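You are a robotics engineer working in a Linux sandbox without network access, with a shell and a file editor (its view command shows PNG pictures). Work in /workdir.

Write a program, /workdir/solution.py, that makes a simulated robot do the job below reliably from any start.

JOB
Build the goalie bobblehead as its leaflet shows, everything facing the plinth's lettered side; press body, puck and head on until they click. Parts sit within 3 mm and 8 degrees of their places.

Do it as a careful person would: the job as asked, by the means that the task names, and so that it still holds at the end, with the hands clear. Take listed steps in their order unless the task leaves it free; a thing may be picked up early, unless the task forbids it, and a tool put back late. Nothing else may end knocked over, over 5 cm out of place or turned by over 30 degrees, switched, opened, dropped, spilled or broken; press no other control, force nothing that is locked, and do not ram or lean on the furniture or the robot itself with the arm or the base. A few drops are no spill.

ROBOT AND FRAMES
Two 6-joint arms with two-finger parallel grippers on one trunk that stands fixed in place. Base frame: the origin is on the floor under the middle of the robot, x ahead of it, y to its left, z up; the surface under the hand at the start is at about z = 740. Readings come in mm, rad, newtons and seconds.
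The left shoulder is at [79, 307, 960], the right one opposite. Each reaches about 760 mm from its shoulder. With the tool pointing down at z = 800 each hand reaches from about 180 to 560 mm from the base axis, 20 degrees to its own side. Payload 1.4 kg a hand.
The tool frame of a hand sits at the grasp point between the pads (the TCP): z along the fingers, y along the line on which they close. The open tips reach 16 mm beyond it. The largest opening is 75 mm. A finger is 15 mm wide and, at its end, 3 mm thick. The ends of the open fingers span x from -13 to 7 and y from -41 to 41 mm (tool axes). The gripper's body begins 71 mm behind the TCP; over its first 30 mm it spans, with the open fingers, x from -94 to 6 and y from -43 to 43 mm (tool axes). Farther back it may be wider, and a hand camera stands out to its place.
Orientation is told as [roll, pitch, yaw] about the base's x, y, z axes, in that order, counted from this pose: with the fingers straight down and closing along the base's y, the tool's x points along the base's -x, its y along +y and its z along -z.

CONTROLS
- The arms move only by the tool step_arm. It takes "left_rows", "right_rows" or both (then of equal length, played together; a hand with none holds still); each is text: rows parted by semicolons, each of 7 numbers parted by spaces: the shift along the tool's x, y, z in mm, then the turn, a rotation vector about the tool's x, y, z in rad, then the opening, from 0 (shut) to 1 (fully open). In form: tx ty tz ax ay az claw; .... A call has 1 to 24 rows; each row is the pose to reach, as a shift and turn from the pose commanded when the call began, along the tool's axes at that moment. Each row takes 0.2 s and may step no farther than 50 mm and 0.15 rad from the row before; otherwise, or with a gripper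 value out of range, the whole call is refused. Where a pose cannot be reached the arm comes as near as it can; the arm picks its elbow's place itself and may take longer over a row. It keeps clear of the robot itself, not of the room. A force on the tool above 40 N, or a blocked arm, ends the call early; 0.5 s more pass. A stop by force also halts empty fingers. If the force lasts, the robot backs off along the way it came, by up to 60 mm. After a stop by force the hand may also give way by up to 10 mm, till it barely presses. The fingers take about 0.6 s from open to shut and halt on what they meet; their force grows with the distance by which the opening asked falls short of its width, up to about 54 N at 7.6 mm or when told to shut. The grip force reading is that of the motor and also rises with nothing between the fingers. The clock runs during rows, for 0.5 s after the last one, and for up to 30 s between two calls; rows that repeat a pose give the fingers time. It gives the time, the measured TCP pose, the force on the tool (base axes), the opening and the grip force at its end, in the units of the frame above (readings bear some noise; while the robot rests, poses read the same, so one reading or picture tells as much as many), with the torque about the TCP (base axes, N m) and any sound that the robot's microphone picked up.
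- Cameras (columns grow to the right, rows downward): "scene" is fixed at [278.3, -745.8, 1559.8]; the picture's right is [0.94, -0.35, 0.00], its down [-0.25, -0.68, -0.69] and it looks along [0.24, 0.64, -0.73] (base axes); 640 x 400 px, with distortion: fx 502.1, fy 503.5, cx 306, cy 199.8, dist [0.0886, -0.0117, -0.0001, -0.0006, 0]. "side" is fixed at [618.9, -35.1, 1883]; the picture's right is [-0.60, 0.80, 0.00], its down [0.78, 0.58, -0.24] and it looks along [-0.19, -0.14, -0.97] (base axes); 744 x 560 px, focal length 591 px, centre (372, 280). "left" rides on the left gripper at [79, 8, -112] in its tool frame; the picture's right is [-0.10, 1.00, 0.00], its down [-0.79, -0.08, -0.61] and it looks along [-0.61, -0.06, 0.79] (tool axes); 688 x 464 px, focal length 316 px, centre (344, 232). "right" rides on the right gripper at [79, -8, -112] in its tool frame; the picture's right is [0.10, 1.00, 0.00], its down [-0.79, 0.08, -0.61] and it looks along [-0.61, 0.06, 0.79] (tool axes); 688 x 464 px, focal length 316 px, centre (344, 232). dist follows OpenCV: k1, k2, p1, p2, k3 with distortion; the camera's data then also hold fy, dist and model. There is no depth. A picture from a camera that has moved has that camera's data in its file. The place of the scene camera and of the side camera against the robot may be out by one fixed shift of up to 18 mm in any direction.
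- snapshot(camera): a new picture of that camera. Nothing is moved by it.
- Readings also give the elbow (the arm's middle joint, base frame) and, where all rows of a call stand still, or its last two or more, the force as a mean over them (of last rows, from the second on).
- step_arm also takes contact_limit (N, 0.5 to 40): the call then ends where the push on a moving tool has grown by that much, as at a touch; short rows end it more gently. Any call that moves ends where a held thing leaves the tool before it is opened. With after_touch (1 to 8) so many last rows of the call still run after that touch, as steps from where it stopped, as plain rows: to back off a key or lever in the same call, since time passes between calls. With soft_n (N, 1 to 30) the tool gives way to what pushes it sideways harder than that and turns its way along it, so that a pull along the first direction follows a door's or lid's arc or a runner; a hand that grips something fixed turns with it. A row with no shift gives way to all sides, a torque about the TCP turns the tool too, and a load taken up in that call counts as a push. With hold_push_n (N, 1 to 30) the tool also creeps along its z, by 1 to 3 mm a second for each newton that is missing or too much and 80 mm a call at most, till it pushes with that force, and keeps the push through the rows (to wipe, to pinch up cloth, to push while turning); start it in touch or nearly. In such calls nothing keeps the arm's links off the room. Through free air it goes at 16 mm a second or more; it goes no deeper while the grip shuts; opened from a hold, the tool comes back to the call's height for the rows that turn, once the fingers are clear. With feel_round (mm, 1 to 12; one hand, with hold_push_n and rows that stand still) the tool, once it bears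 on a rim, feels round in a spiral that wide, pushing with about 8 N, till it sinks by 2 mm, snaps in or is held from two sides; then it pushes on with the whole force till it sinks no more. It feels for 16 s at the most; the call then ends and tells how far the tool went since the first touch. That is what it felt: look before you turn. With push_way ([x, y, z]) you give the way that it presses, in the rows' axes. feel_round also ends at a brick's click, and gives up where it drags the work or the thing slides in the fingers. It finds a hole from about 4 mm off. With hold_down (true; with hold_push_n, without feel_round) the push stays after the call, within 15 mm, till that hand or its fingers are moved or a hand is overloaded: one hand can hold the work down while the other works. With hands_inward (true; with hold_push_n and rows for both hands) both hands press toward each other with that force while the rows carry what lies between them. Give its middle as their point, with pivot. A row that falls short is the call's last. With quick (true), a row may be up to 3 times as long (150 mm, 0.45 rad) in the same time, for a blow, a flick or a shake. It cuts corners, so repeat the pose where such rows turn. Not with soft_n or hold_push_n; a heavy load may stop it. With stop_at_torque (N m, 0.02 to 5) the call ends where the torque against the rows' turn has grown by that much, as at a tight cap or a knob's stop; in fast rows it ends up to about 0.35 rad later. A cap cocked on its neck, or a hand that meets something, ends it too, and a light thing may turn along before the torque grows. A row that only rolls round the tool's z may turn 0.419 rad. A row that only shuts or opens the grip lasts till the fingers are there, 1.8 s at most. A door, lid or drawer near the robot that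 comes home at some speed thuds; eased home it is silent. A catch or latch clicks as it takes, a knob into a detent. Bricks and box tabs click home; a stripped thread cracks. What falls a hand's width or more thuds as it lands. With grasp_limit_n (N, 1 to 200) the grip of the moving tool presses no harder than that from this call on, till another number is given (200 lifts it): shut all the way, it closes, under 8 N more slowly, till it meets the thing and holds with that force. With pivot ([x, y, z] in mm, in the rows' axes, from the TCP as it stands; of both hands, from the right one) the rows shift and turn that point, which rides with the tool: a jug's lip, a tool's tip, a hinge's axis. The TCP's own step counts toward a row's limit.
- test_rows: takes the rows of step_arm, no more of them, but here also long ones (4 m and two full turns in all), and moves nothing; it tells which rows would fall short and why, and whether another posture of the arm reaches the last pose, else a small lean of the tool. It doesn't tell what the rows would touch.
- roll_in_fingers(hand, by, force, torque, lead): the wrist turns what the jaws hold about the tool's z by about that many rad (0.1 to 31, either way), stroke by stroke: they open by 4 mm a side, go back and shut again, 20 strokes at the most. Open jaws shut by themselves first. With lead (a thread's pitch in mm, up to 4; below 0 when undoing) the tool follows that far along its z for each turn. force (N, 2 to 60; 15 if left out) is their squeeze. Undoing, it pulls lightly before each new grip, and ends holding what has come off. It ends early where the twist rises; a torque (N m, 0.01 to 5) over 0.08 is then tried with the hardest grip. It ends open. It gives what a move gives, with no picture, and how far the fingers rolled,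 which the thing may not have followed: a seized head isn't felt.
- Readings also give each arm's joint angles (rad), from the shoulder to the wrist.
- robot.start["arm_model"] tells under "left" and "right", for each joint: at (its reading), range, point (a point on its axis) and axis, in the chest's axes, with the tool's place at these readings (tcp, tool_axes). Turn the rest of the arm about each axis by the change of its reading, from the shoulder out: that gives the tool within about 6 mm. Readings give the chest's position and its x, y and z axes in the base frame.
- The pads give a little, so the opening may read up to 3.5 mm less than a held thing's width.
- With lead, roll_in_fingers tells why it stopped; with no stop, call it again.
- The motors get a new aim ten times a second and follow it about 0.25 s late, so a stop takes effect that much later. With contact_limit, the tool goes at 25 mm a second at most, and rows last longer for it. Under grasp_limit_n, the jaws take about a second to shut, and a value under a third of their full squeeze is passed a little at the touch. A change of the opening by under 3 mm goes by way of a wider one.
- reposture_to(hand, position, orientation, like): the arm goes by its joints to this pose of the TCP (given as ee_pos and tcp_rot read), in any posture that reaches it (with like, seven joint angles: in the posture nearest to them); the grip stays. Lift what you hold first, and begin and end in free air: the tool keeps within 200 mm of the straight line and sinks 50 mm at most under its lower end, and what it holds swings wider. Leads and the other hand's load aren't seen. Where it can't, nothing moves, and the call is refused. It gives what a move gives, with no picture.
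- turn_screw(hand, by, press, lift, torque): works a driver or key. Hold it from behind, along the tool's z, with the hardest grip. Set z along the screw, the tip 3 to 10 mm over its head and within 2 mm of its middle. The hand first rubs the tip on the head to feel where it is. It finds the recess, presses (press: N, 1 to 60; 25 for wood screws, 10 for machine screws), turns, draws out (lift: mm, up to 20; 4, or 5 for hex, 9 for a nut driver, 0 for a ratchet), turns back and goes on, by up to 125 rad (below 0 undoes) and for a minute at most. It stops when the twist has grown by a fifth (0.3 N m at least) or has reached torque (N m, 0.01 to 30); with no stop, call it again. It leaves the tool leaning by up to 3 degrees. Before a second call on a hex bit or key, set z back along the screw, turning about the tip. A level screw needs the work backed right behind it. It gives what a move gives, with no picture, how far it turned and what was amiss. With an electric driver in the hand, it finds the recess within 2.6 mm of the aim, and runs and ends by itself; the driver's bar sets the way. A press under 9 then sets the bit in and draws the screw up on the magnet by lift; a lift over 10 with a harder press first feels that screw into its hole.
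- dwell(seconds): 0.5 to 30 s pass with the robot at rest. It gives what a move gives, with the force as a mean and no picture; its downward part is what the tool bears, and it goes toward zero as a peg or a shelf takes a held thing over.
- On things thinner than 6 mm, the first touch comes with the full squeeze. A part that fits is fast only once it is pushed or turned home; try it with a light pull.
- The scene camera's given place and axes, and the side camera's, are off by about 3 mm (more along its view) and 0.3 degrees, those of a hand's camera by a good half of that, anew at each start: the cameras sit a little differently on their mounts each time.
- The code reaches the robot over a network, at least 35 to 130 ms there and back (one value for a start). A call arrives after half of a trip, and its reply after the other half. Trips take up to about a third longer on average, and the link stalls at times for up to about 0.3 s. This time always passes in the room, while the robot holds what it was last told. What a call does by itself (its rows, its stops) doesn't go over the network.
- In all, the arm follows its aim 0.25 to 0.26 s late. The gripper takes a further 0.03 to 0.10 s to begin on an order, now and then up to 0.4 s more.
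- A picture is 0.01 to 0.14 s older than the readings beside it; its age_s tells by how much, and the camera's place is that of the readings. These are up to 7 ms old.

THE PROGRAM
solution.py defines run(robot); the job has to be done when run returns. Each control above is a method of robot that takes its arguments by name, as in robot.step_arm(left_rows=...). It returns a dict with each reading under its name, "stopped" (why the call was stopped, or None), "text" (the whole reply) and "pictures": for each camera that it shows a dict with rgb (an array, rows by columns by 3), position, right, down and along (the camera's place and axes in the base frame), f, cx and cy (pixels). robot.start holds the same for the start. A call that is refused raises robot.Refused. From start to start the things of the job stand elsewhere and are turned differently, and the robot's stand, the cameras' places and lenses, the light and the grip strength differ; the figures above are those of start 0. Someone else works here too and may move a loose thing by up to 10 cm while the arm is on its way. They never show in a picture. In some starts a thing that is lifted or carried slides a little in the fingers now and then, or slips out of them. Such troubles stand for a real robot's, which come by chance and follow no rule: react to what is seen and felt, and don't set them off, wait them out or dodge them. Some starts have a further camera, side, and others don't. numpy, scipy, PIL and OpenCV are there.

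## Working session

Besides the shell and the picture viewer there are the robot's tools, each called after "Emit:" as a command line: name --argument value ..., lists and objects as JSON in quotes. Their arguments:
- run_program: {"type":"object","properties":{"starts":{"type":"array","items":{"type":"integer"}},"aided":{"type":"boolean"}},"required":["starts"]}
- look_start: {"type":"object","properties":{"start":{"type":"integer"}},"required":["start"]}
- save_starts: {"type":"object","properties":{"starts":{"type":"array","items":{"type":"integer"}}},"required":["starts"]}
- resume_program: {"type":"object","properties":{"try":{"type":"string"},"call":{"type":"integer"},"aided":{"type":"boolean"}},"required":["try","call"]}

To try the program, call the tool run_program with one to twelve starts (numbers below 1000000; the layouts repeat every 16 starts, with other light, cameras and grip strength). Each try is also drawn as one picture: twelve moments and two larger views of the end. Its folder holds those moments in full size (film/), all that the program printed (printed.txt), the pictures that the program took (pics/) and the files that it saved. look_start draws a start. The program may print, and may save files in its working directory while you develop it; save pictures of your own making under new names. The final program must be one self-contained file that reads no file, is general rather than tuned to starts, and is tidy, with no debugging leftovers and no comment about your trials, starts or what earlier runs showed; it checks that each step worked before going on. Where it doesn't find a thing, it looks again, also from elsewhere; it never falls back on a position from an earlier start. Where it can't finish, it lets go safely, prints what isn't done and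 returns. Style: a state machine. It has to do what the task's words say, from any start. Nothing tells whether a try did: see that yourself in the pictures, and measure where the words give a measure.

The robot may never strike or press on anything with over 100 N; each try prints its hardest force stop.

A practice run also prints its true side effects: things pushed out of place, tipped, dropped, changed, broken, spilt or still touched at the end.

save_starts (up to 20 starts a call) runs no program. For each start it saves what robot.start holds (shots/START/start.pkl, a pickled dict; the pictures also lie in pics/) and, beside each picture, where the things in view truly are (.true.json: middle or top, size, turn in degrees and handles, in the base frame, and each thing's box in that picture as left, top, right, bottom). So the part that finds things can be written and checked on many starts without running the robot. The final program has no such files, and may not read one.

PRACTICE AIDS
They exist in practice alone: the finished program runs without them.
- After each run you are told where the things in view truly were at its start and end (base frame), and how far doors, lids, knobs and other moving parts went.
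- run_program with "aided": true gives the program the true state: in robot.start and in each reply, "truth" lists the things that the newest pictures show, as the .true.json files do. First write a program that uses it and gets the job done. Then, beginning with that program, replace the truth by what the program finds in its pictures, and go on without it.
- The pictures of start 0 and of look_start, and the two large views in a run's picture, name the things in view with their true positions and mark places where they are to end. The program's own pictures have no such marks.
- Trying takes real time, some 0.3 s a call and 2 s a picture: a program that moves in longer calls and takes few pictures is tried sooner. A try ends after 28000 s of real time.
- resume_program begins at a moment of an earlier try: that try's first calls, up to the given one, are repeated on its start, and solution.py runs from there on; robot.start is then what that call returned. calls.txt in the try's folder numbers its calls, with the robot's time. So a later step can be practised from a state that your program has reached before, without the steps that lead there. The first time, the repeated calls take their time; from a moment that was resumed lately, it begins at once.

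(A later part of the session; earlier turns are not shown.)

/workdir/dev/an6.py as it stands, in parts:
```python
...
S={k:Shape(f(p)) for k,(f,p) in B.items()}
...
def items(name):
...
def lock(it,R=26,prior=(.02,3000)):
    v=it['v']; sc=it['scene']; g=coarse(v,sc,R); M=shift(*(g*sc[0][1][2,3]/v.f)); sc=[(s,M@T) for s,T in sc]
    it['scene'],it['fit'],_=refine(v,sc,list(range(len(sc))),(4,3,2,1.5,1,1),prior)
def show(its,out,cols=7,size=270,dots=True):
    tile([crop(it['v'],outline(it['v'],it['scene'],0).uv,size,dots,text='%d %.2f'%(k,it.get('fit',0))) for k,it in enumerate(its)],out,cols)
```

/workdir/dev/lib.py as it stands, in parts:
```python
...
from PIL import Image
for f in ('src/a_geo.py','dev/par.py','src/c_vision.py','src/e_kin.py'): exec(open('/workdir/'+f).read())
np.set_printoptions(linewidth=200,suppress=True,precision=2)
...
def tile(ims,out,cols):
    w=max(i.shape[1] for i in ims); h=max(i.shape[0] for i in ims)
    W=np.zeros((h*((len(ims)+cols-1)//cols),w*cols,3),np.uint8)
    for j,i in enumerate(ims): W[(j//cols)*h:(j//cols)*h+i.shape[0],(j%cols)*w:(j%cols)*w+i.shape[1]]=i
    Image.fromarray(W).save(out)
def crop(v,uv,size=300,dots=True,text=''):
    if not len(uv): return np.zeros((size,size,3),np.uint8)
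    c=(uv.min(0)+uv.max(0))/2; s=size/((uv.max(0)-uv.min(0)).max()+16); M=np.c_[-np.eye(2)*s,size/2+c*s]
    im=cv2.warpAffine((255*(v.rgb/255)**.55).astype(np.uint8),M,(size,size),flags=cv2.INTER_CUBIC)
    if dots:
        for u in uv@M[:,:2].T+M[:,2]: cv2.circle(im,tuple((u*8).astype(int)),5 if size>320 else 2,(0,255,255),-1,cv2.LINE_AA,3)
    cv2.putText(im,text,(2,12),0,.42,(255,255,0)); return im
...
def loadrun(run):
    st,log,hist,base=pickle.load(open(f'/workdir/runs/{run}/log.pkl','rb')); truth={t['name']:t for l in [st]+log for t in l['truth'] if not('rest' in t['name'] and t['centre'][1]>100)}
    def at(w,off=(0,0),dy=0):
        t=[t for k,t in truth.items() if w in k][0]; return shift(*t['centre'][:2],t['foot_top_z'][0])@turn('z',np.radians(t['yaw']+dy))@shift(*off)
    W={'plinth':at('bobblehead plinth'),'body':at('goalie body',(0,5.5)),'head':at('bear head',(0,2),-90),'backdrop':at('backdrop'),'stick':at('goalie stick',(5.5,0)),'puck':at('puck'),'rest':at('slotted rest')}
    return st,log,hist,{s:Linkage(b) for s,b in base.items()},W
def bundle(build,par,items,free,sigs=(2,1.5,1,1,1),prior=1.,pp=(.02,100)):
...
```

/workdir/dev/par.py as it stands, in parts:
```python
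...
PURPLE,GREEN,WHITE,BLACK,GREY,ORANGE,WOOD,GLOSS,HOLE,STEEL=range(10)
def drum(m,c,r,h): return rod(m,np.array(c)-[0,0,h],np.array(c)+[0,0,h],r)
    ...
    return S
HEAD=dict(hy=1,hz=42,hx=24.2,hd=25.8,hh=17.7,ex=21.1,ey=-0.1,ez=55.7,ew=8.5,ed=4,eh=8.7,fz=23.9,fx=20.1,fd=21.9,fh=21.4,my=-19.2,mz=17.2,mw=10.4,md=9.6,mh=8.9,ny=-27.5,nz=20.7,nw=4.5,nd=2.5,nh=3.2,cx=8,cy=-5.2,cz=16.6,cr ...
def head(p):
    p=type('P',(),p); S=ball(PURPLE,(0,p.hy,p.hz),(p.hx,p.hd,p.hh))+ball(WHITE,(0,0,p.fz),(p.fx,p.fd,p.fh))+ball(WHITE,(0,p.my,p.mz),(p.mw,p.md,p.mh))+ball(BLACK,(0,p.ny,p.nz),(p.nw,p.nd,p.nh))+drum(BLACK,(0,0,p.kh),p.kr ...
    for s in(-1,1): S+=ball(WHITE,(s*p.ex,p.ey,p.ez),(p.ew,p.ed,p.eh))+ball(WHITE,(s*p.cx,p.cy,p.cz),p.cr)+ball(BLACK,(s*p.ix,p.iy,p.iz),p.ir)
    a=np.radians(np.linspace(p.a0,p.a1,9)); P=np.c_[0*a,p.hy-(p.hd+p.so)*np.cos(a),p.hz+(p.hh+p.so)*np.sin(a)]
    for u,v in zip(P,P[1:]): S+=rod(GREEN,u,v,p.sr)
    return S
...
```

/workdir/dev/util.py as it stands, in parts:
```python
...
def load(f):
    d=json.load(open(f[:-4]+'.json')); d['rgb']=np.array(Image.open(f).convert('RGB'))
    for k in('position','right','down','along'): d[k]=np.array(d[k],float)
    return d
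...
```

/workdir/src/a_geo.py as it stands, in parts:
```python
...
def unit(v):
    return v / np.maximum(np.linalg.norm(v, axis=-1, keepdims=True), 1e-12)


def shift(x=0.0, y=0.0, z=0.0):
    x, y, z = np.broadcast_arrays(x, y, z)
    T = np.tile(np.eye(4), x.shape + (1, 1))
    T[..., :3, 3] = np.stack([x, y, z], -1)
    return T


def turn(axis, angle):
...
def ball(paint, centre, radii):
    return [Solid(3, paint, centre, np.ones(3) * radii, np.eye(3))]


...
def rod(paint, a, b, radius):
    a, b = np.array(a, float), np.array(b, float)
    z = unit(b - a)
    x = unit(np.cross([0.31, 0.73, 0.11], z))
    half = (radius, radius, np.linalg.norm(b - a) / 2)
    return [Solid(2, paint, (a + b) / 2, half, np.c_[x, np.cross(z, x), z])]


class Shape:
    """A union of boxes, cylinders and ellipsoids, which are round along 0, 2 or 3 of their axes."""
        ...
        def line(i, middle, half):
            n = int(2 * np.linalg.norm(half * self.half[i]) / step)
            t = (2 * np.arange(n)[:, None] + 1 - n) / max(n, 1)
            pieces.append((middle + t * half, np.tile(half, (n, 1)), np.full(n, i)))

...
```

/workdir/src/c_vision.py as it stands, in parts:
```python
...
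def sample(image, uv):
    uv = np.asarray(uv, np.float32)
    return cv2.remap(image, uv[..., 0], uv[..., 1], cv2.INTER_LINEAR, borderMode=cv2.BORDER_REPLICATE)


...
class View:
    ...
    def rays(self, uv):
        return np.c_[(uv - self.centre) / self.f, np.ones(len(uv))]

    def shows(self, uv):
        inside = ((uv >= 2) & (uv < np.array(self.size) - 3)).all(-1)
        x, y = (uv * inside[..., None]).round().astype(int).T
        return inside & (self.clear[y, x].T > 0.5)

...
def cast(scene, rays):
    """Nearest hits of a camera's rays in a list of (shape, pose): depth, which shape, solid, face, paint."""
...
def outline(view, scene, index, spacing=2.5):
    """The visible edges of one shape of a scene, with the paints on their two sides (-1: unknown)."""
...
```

View /tmp/o.png

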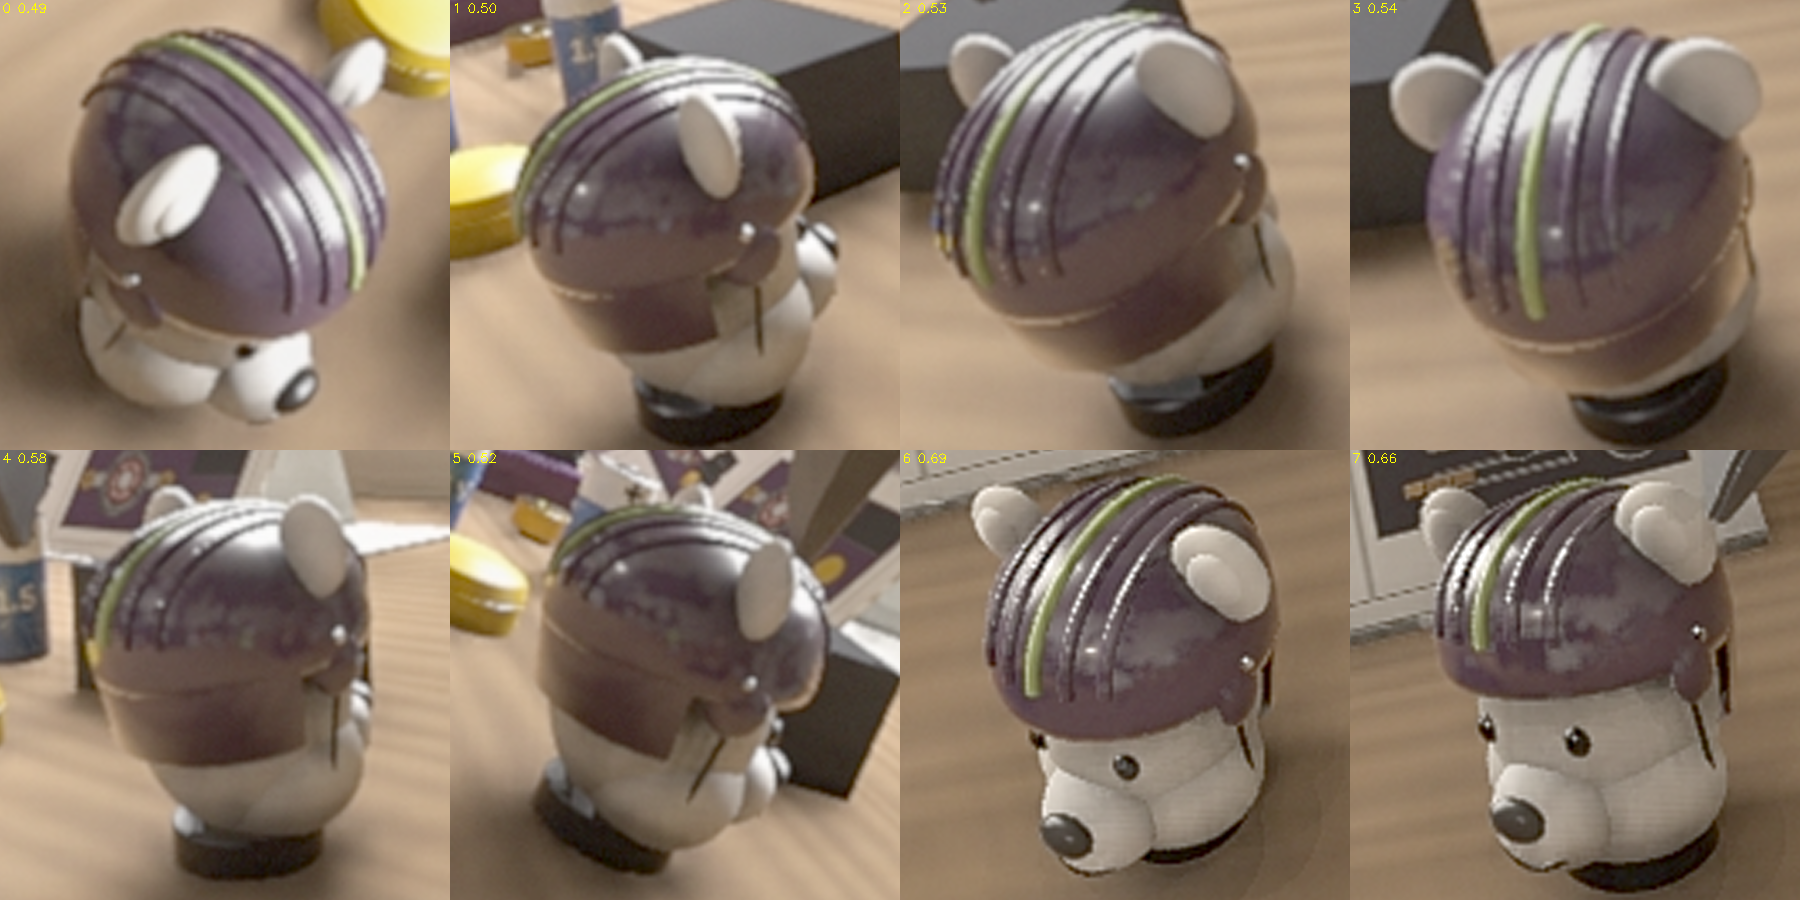

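```bash
cd /workdir; python3 - <<'E'
s=open('dev/par.py').read()
s=s.replace("kr=11.8,kh=3)","kr=12.5,kh=3,by=4,br=20.5,b0=20,lx=22,ly=-2,lz=33,lw=2,ld=4.5,lh=5.5)")
s=s.replace("+drum(BLACK,(0,0,p.kh),p.kr,p.kh)","+drum(BLACK,(0,0,p.kh),p.kr,p.kh)+rod(PURPLE,(0,p.by,p.b0),(0,p.by,40),p.br)")
s=s.replace("+ball(BLACK,(s*p.ix,p.iy,p.iz),p.ir)","+ball(BLACK,(s*p.ix,p.iy,p.iz),p.ir)+ball(PURPLE,(s*p.lx,p.ly,p.lz),(p.lw,p.ld,p.lh))")
open('dev/par.py','w').write(s)
E
cat > /tmp/a.py <<'E'
exec(open('/workdir/dev/an6.py').read())
st=loadrun('007_start30')[0]
for t in st['truth']:
    if any(w in t['name'] for w in('head','body','stick','backdrop','puck','rest','spring')): print({k:v for k,v in t.items() if k not in('box',)})
its=items('head')
for it in its:
    base=it['scene']; best=None
    for dz in(-8,0,8):
      for dy in(-.1,0,.1):
        T=base[0][1]; j=dict(it); j['scene']=[(S['head'],shift(*(unit(T[:3,3])*dz))@T@turn('z',dy))]; lock(j,20)
        if best is None or j['fit']>best['fit']: best=j
    it.update(best)
p=HEAD
for _ in range(3):
    p=bundle(head,p,its,[k for k in HEAD if k not in('a0','a1')],sigs=(3,2,1.5,1,1),prior=1.)
show(its,'/tmp/o.png',5,380)
pickle.dump(p,open('/tmp/head.pkl','wb'))
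E
time python3 /tmp/a.py
```

```text
{'name': 'backdrop board', 'centre': [561.0, -355.0, 791.0], 'size': [72.0, 4.0, 90.0], 'yaw': -75.0, 'tilt': 0, 'foot_top_z': [746.0, 836.0]}
{'name': 'goalie stick', 'centre': [534.0, -255.0, 787.0], 'size': [51.0, 4.0, 80.0], 'yaw': -75.0, 'tilt': 0, 'foot_top_z': [747.0, 827.0]}
{'name': 'goalie body', 'centre': [338.0, -200.0, 786.0], 'size': [64.0, 35.0, 93.0], 'yaw': -72.0, 'tilt': 0, 'foot_top_z': [740.0, 833.0]}
{'name': 'tiny puck', 'centre': [420.0, -228.0, 745.0], 'size': [18.0, 18.0, 10.0], 'yaw': -153.0, 'tilt': 0, 'foot_top_z': [740.0, 750.0]}
{'name': 'polar bear head', 'centre': [492.0, 113.0, 772.0], 'size': [53.0, 56.0, 64.0], 'yaw': 174.0, 'tilt': 0, 'foot_top_z': [740.0, 804.0]}
{'name': 'neck spring', 'centre': [343.0, -199.0, 855.0], 'moves': 'turns', 'axis': [0.3, -0.95, 0.0], 'pivot': [343.0, -199.0, 876.0], 'now': -0.0, 'shut_open': [0.0, 10.0]}
{'name': 'slotted rest', 'centre': [549.0, -308.0, 748.0], 'size': [200.0, 50.0, 16.0], 'yaw': -75.0, 'tilt': 0, 'foot_top_z': [740.0, 756.0]}
{'name': 'bobblehead plinth', 'centre': [505.0, -100.0, 752.0], 'size': [96.0, 86.0, 24.0], 'yaw': -90.0, 'tilt': 0, 'foot_top_z': [740.0, 764.0]}
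median res 0.488 fit 0.635
hy=1.01,hz=42.42,hx=24.09,hd=25.97,hh=17.55,ex=20.72,ey=-0.28,ez=55.25,ew=9.00,ed=3.64,eh=9.17,fz=23.61,fx=20.18,fd=20.85,fh=22.11,my=-19.02,mz=16.72,mw=9.81,md=9.30,mh=9.58,ny=-27.59,nz=20.16,nw=5.06,nd=2.39,nh=3.89,cx=7.04,cy=-4.05,cz=15.98,cr=14.23,ix=8.82,iy=-19.01,iz=29.38,ir=1.94,so=1.27,sr=0.83,kr=12.64,kh=3.00,by=4.46,br=20.12,b0=20.93,lx=21.96,ly=-2.59,lz=33.71,lw=1.57,ld=6.39,lh=4.82
median res 0.449 fit 0.657
hy=0.83,hz=42.66,hx=24.01,hd=25.95,hh=17.12,ex=20.49,ey=-0.20,ez=55.16,ew=9.20,ed=3.78,eh=8.81,fz=24.04,fx=19.75,fd=20.09,fh=22.31,my=-19.01,mz=16.65,mw=9.92,md=9.64,mh=10.33,ny=-27.81,nz=19.85,nw=5.04,nd=2.26,nh=3.96,cx=6.06,cy=-4.12,cz=15.54,cr=15.05,ix=8.79,iy=-19.12,iz=29.24,ir=1.96,so=1.49,sr=0.74,kr=11.78,kh=2.94,by=4.11,br=19.98,b0=21.10,lx=22.11,ly=-2.52,lz=34.57,lw=1.68,ld=6.95,lh=5.16
median res 0.434 fit 0.668
hy=0.64,hz=42.76,hx=23.93,hd=25.90,hh=16.98,ex=21.13,ey=-0.42,ez=55.24,ew=8.45,ed=3.80,eh=8.56,fz=24.65,fx=19.47,fd=19.80,fh=22.46,my=-18.75,mz=16.71,mw=9.97,md=9.83,mh=10.44,ny=-27.79,nz=19.48,nw=4.91,nd=2.28,nh=3.62,cx=6.03,cy=-4.36,cz=15.81,cr=14.93,ix=8.73,iy=-19.30,iz=29.22,ir=1.91,so=1.54,sr=0.70,kr=11.32,kh=3.08,by=3.81,br=19.88,b0=21.19,lx=22.10,ly=-2.73,lz=34.87,lw=1.68,ld=6.90,lh=5.42
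real	0m8.785s
user	0m10.505s
sys	0m0.180s
```

View /tmp/o.png

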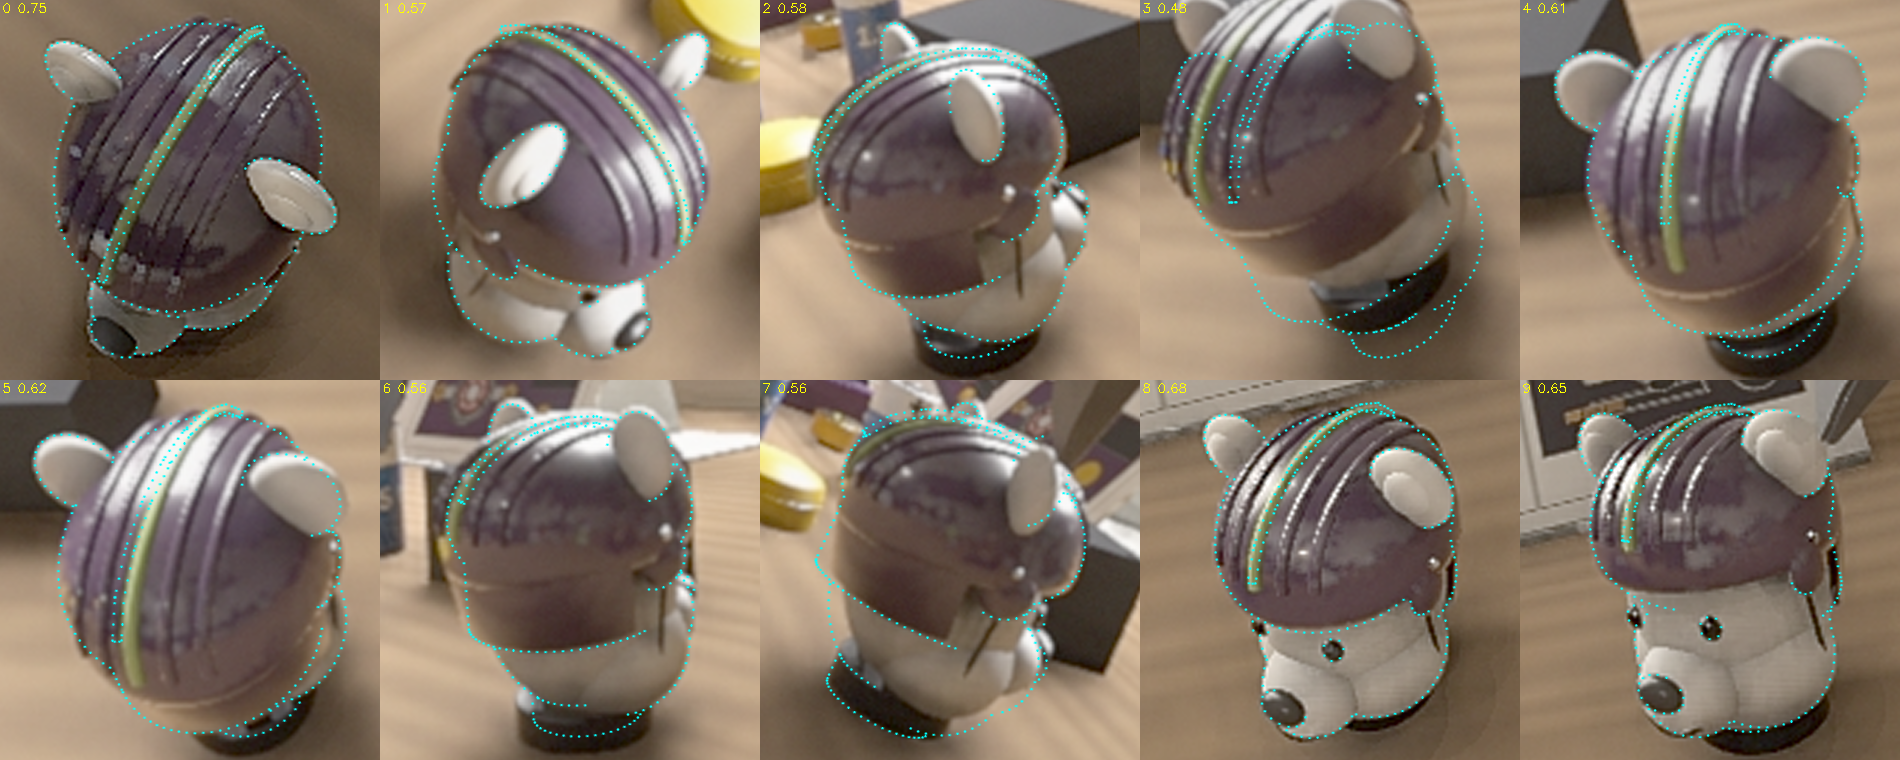

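```bash
cd /workdir; cat > /tmp/a.py <<'E'
exec(open('/workdir/dev/an6.py').read())
p=pickle.load(open('/tmp/head.pkl','rb'))
Z=('hz','ez','fz','mz','nz','cz','iz','b0','lz')
def rescale(p):
    k=(56+53)/(2*(p['ex']+p['ew'])+p['hy']+p['hd']+.5-p['ny']+p['nd']); top=p['ez']+p['eh']; print('k',k,top)
    return {n:(v if n in('a0','a1') else 64-(top-v)*k if n in Z else v*k) for n,v in p.items()}
p=rescale(p); p.update(kr=13,kh=3.5,sr=1,so=.8)
S['head']=Shape(head(p))
its=items('head')
for it in its:
    base=it['scene']; best=None
    for dz in(-6,0,6):
      for dy in(-.06,0,.06):
        T=base[0][1]; j=dict(it); j['scene']=[(S['head'],shift(*(unit(T[:3,3])*dz))@T@turn('z',dy))]; lock(j,14,(.02,10000))
        if best is None or j['fit']>best['fit']: best=j
    it.update(best)
for _ in range(3):
    p=bundle(head,p,its,[k for k in HEAD if k not in('a0','a1','sr')],sigs=(3,2,1.5,1,1),prior=1.,pp=(.02,1000)); rescale(p)
show(its,'/tmp/o.png',5,380)
pickle.dump(p,open('/tmp/head2.pkl','wb'))
E
time python3 /tmp/a.py | tail -4
```

```text
k 0.974728035878168 64.77938130560881
median res 0.467 fit 0.649
hy=-0.07,hz=44.16,hx=23.31,hd=25.12,hh=17.03,ex=20.49,ey=-1.35,ez=56.57,ew=8.19,ed=3.65,eh=8.51,fz=27.12,fx=19.68,fd=18.90,fh=22.18,my=-18.54,mz=18.28,mw=9.89,md=9.71,mh=9.59,ny=-27.33,nz=20.94,nw=4.63,nd=2.33,nh=3.42,cx=6.00,cy=-4.36,cz=18.33,cr=14.79,ix=8.48,iy=-19.32,iz=30.59,ir=1.85,so=1.34,kr=13.55,kh=3.32,by=3.61,br=18.39,b0=22.42,lx=21.14,ly=-3.82,lz=36.43,lw=2.05,ld=6.21,lh=5.53
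k 0.9683495155852369 65.08133448238823
real	0m9.062s
user	0m10.643s
sys	0m0.151s
```

View /tmp/o.png

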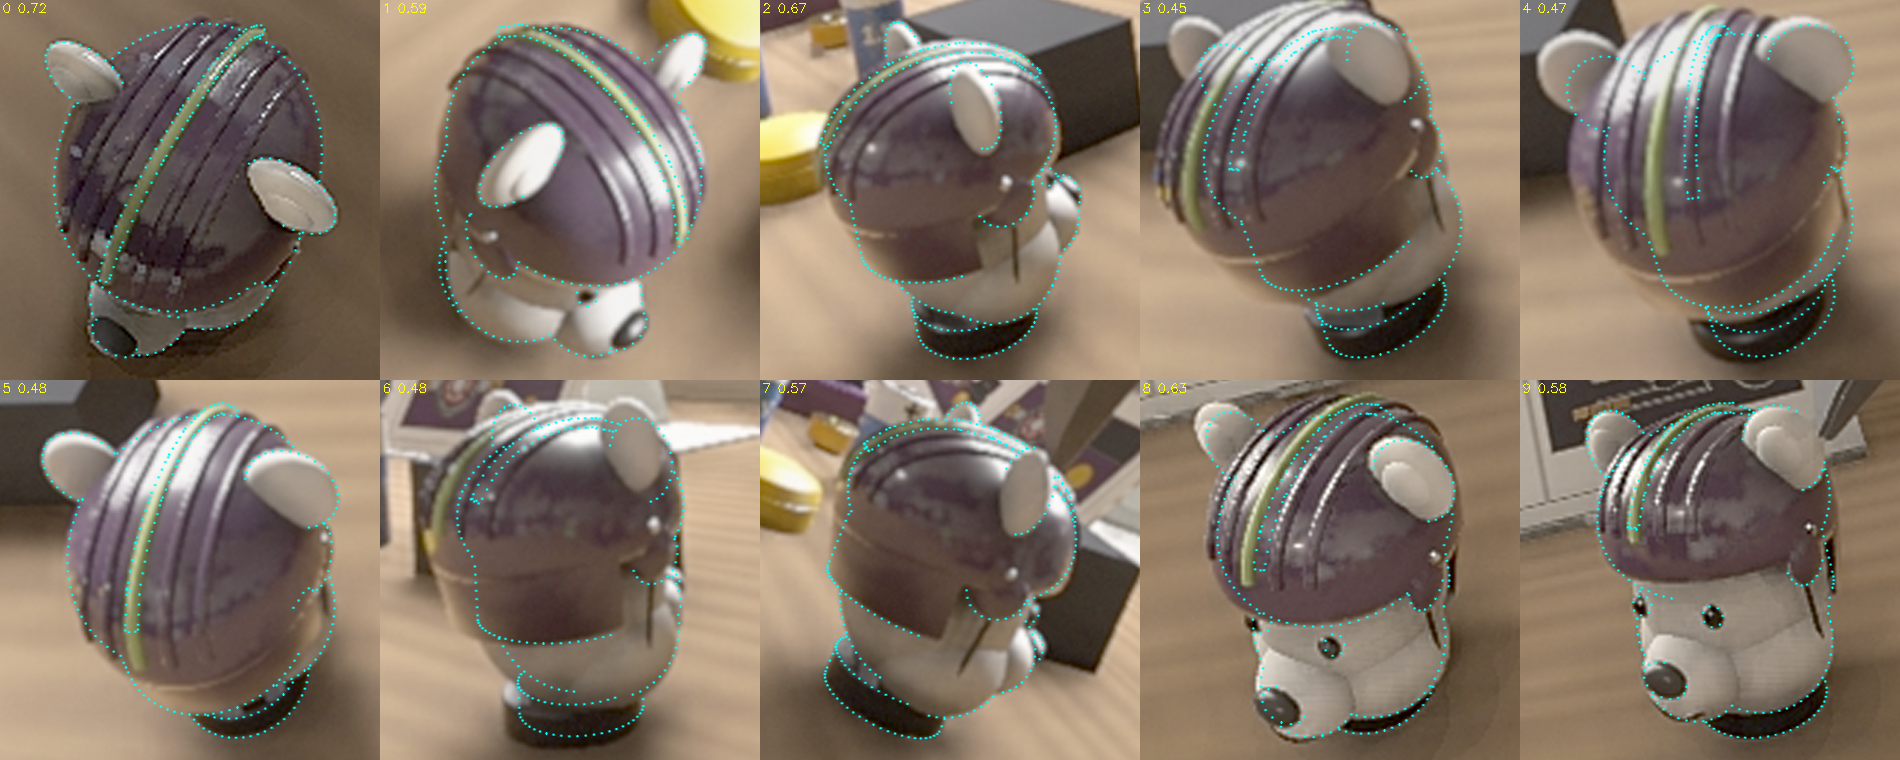

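```bash
cd /workdir; cat > /tmp/a.py <<'E'
exec(open('/workdir/dev/an6.py').read())
ims=[]
for n in ('body','backdrop','stick','puck'):
    its=items(n)
    for it in its: lock(it,20,(.02,10000))
    ims+=[crop(it['v'],outline(it['v'],it['scene'],0).uv,235,text='%d %.2f'%(k,it['fit'])) for k,it in enumerate(its)]
tile(ims,'/tmp/o.png',8); print(len(ims))
E
time python3 /tmp/a.py | tail -4
```

```text
45
real	0m7.042s
user	0m6.875s
sys	0m0.389s
```

View /tmp/o.png

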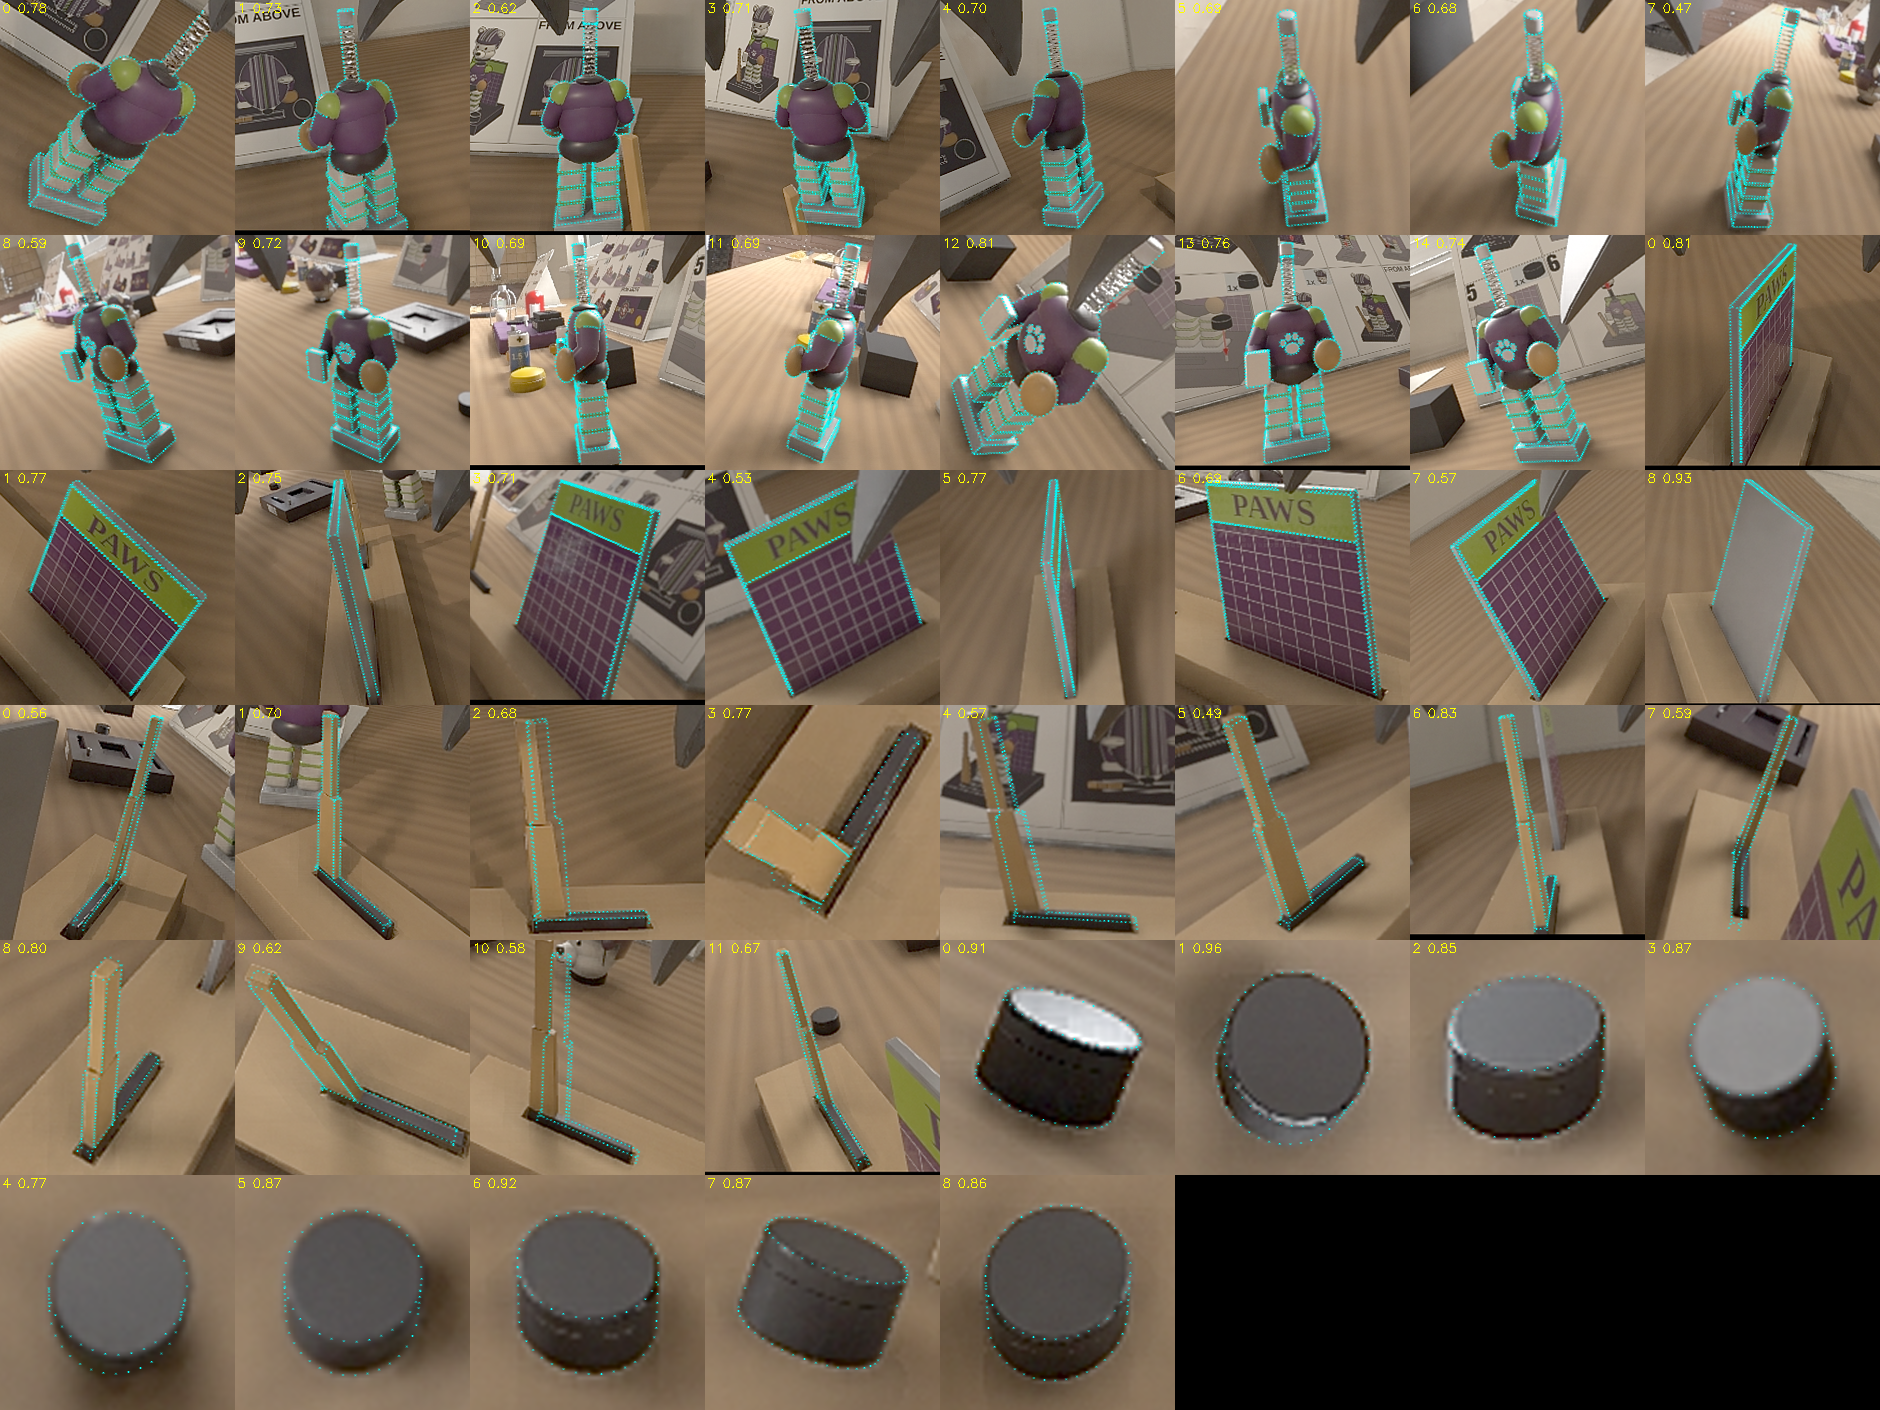

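```bash
cd /workdir; cat > /tmp/a.py <<'E'
exec(open('/workdir/dev/an6.py').read())
p=pickle.load(open('/tmp/head.pkl','rb')); S['head']=Shape(head(p))
data={}; bg=[]
for n in ('head','body','backdrop','stick','puck','plinth','rest'):
    its=items(n)
    for k,it in enumerate(its):
        lock(it,26 if n in('head','plinth') else 20,(.02,3000 if n in('head','plinth') else 10000))
        if n=='head' and k in(3,) or n=='plinth' and it['fit']<.84 or n=='stick' and k in(2,4,10): continue
        v=it['v']; uv=outline(v,it['scene'],0).uv; lo,hi=uv.min(0).astype(int)-3,uv.max(0).astype(int)+4
        g=np.stack(np.meshgrid(np.arange(lo[0],hi[0]),np.arange(lo[1],hi[1])),-1); sh=g.shape[:2]; g=g.reshape(-1,2).astype(float)
        d,o,so,fa,pa=cast(it['scene'],v.rays(g)); pa=np.where(o==0,pa,-1).reshape(sh); ok=v.shows(g).reshape(sh); c=sample(v.colour,g.reshape(*sh,2))
        for m in set(pa.ravel())-{-1}:
            mk=cv2.erode(((pa==m)&ok).astype(np.uint8),np.ones((3,3),np.uint8))>0
            if mk.sum()>5: x=c[mk]; data.setdefault((n,int(m)),[]).append(x[np.random.randint(len(x),size=300)])
        if k%3==0: x=v.colour[v.clear>0]; bg.append(x[np.random.randint(len(x),size=1000)])
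data={k:np.vstack(x) for k,x in data.items()}; data['bg',-1]=np.vstack(bg)
pickle.dump(data,open('/tmp/col.pkl','wb'))
names='PURPLE GREEN WHITE BLACK GREY ORANGE WOOD GLOSS HOLE STEEL BG'.split(); ims=[]
for (n,m),x in sorted(data.items(),key=lambda t:t[0][1]):
    im=np.zeros((180,360,3),np.uint8)
    for off,(a,b,ra,rb) in((0,(0,1,(-.9,.9),(-.9,.9))),(180,(1,2,(-.9,.9),(-3,2)))):
        h=np.histogram2d(x[:,b],x[:,a],60,[rb,ra])[0][::-1]; h=np.log1p(h/len(x)*3000); im[:,off:off+180]=cv2.resize((255*h/h.max()).astype(np.uint8),(180,180),interpolation=0)[...,None]
        cv2.line(im,(off+90,0),(off+90,180),(90,0,0)); y=90 if not off else 72; cv2.line(im,(off,y),(off+180,y),(90,0,0)); cv2.line(im,(off,0),(off,180),(0,0,255))
    cv2.putText(im,n+' '+names[m],(2,12),0,.45,(255,255,0)); ims.append(im); print(n,names[m],len(x),np.median(x,0),x.std(0))
tile(ims,'/tmp/o.png',5)
E
time python3 /tmp/a.py
```

```text
bg BG 42000 [-0.01  0.03  0.05] [0.12 0.18 0.57]
head PURPLE 2700 [ 0.06  0.32 -0.78] [0.14 0.19 0.56]
body PURPLE 4500 [ 0.26  0.53 -0.78] [0.15 0.17 0.51]
backdrop PURPLE 2100 [ 0.21  0.55 -0.45] [0.17 0.21 0.34]
head GREEN 1800 [-0.29 -0.15  0.2 ] [0.06 0.2  0.37]
body GREEN 4500 [-0.28 -0.61 -0.25] [0.12 0.32 0.47]
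backdrop GREEN 2100 [-0.32 -0.76 -0.19] [0.09 0.4  0.23]
head WHITE 2700 [-0.1   0.15  0.02] [0.08 0.11 0.5 ]
body WHITE 4500 [-0.08  0.09  0.08] [0.06 0.1  0.48]
head BLACK 2700 [-0.08  0.17 -1.29] [0.12 0.12 0.8 ]
body BLACK 4500 [ 0.05  0.15 -1.18] [0.13 0.16 0.59]
stick BLACK 2700 [-0.07  0.24 -0.79] [0.12 0.2  0.53]
puck BLACK 2700 [-0.2   0.32 -0.73] [0.11 0.1  0.76]
body GREY 4500 [-0.15  0.2  -0.18] [0.07 0.09 0.49]
backdrop GREY 2700 [-0.18  0.23  0.19] [0.08 0.12 0.31]
body ORANGE 4200 [ 0.2  -0.44 -0.44] [0.08 0.18 0.4 ]
stick WOOD 2700 [ 0.12 -0.34 -0.04] [0.06 0.13 0.42]
rest WOOD 3600 [ 0.   -0.05  0.14] [0.07 0.11 0.44]
plinth GLOSS 18600 [-0.11  0.33 -0.49] [0.14 0.14 0.71]
plinth HOLE 18600 [-0.08  0.37 -1.31] [0.11 0.08 0.92]
body STEEL 4500 [-0.12  0.15  0.35] [0.07 0.1  0.43]
plinth STEEL 11400 [-0.13  0.28 -0.68] [0.1  0.08 0.8 ]
real	0m16.708s
user	0m19.444s
sys	0m1.011s
```

View /tmp/o.png

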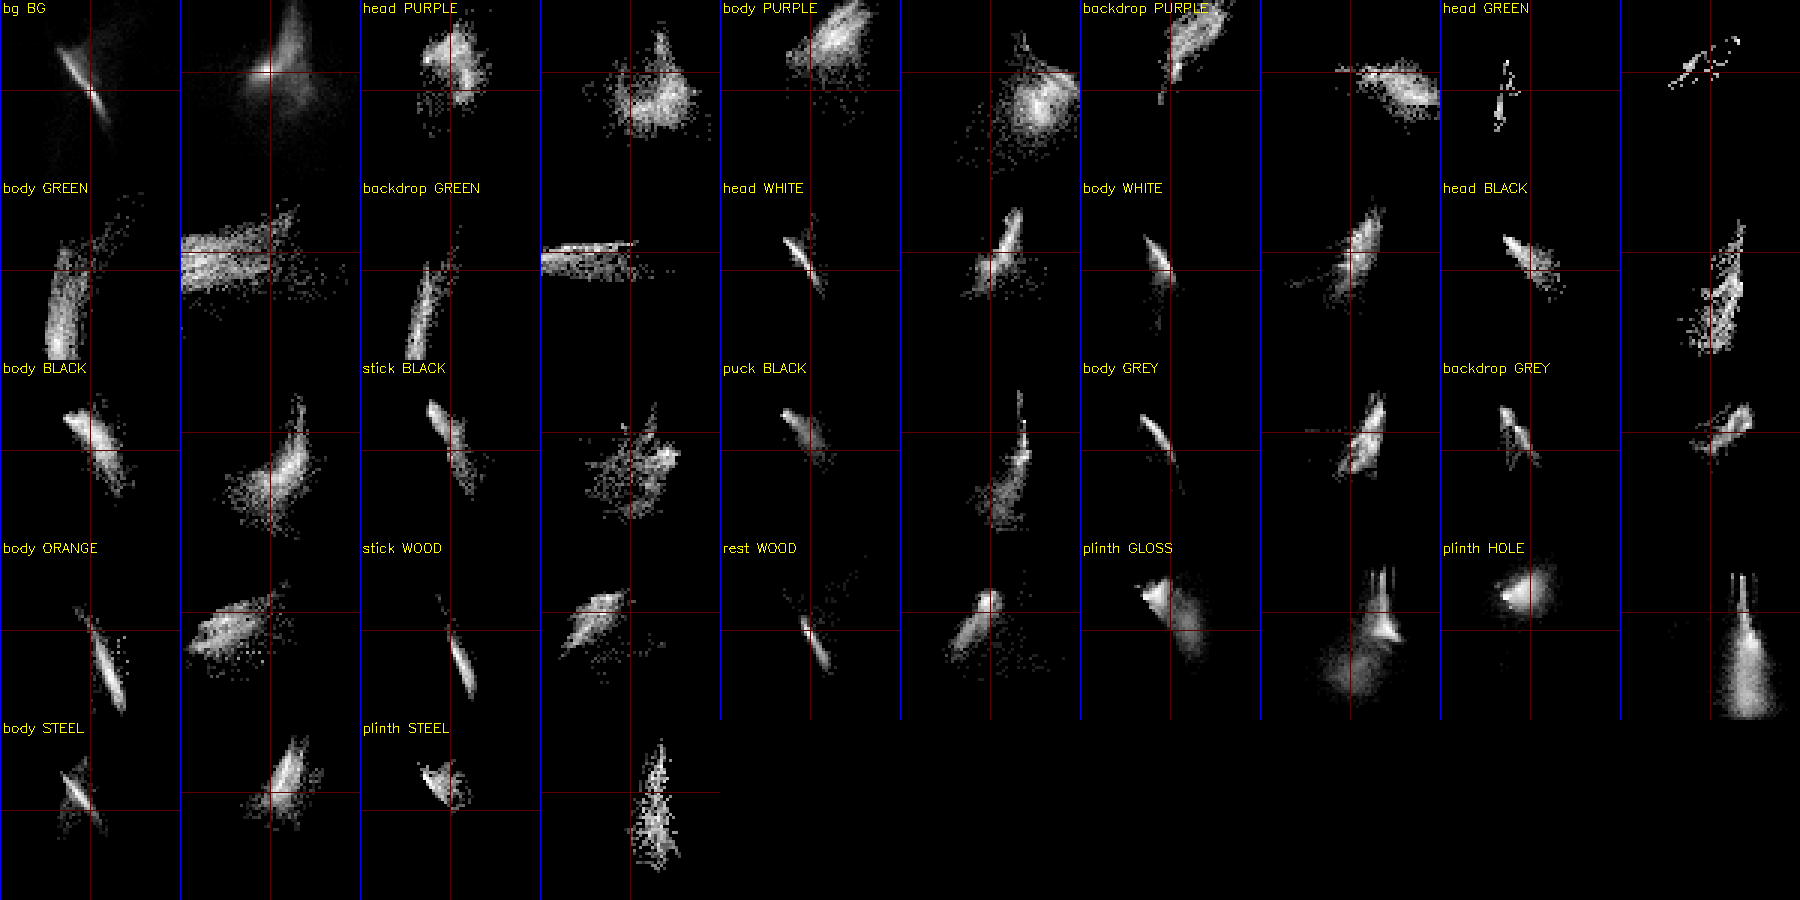

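```bash
cd /workdir; cat > /tmp/a.py <<'E'
import pickle,numpy as np
np.set_printoptions(precision=2,suppress=True)
D=pickle.load(open('/tmp/col.pkl','rb')); R=np.array([[.57,-.82,0],[.82,.57,0],[0,0,1]])
names='PURPLE GREEN WHITE BLACK GREY ORANGE WOOD GLOSS HOLE STEEL BG'.split()
for m in list(range(10))+[-1]:
    x=np.vstack([v[np.random.randint(len(v),size=3000)] for (n,k),v in D.items() if k==m])@R.T
    K=2 if m>=0 else 3; best=None
    for _ in range(6):
        mu=x[np.random.randint(len(x),size=K)]; sg=np.tile(x.std(0),(K,1)); w=np.ones(K)/K
        for _ in range(60):
            p=w*np.exp(-.5*(((x[:,None]-mu)/sg)**2).sum(-1))/sg.prod(1); tot=p.sum(1,keepdims=True)+.05; r=p/tot
            w=r.sum(0)/r.sum(); mu=r.T@x/r.sum(0)[:,None]; sg=np.sqrt(np.einsum('nk,nkd->kd',r,(x[:,None]-mu)**2)/r.sum(0)[:,None])+.002
        ll=np.log(tot).mean()
        if best is None or ll>best[0]: best=ll,w,mu,sg
    for w,mu,sg in zip(*best[1:]): print(names[m],round(w,2),mu,sg)
E
time python3 /tmp/a.py
```

```text
PURPLE 0.35 [-0.16  0.19 -0.57] [0.17 0.13 0.64]
PURPLE 0.65 [-0.32  0.51 -0.67] [0.09 0.2  0.39]
GREEN 0.53 [-0.03 -0.28  0.11] [0.16 0.16 0.41]
GREEN 0.47 [ 0.5  -0.74 -0.27] [0.19 0.18 0.3 ]
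WHITE 0.69 [-0.09 -0.01 -0.13] [0.09 0.03 0.36]
WHITE 0.31 [-0.27 -0.02  0.58] [0.06 0.02 0.26]
BLACK 0.47 [-0.35  0.03 -0.55] [0.08 0.04 0.46]
BLACK 0.53 [-0.04  0.08 -1.5 ] [0.16 0.07 0.58]
GREY 0.47 [-0.17 -0.   -0.33] [0.1  0.02 0.33]
GREY 0.53 [-0.36 -0.01  0.35] [0.08 0.03 0.21]
ORANGE 0.44 [ 0.33 -0.05 -0.28] [0.13 0.04 0.3 ]
ORANGE 0.56 [ 0.58 -0.12 -0.63] [0.11 0.04 0.34]
WOOD 0.62 [ 0.33 -0.09 -0.21] [0.13 0.04 0.42]
WOOD 0.38 [ 0.02 -0.03  0.22] [0.06 0.02 0.21]
GLOSS 0.21 [ 0.04  0.17 -1.52] [0.14 0.09 0.45]
GLOSS 0.79 [-0.36  0.08 -0.22] [0.06 0.07 0.49]
HOLE 0.15 [-0.4   0.    0.19] [0.05 0.02 0.51]
HOLE 0.85 [-0.35  0.17 -1.6 ] [0.08 0.1  0.7 ]
STEEL 0.7 [-0.24 -0.01  0.33] [0.12 0.02 0.44]
STEEL 0.3 [-0.24  0.09 -1.02] [0.11 0.08 0.46]
BG 0.2 [-0.14  0.03 -0.43] [0.23 0.08 0.46]
BG 0.32 [-0.24 -0.02  0.63] [0.1  0.02 0.46]
BG 0.48 [ 0.04 -0.    0.02] [0.06 0.02 0.12]
real	0m4.642s
user	0m4.542s
sys	0m0.139s
```

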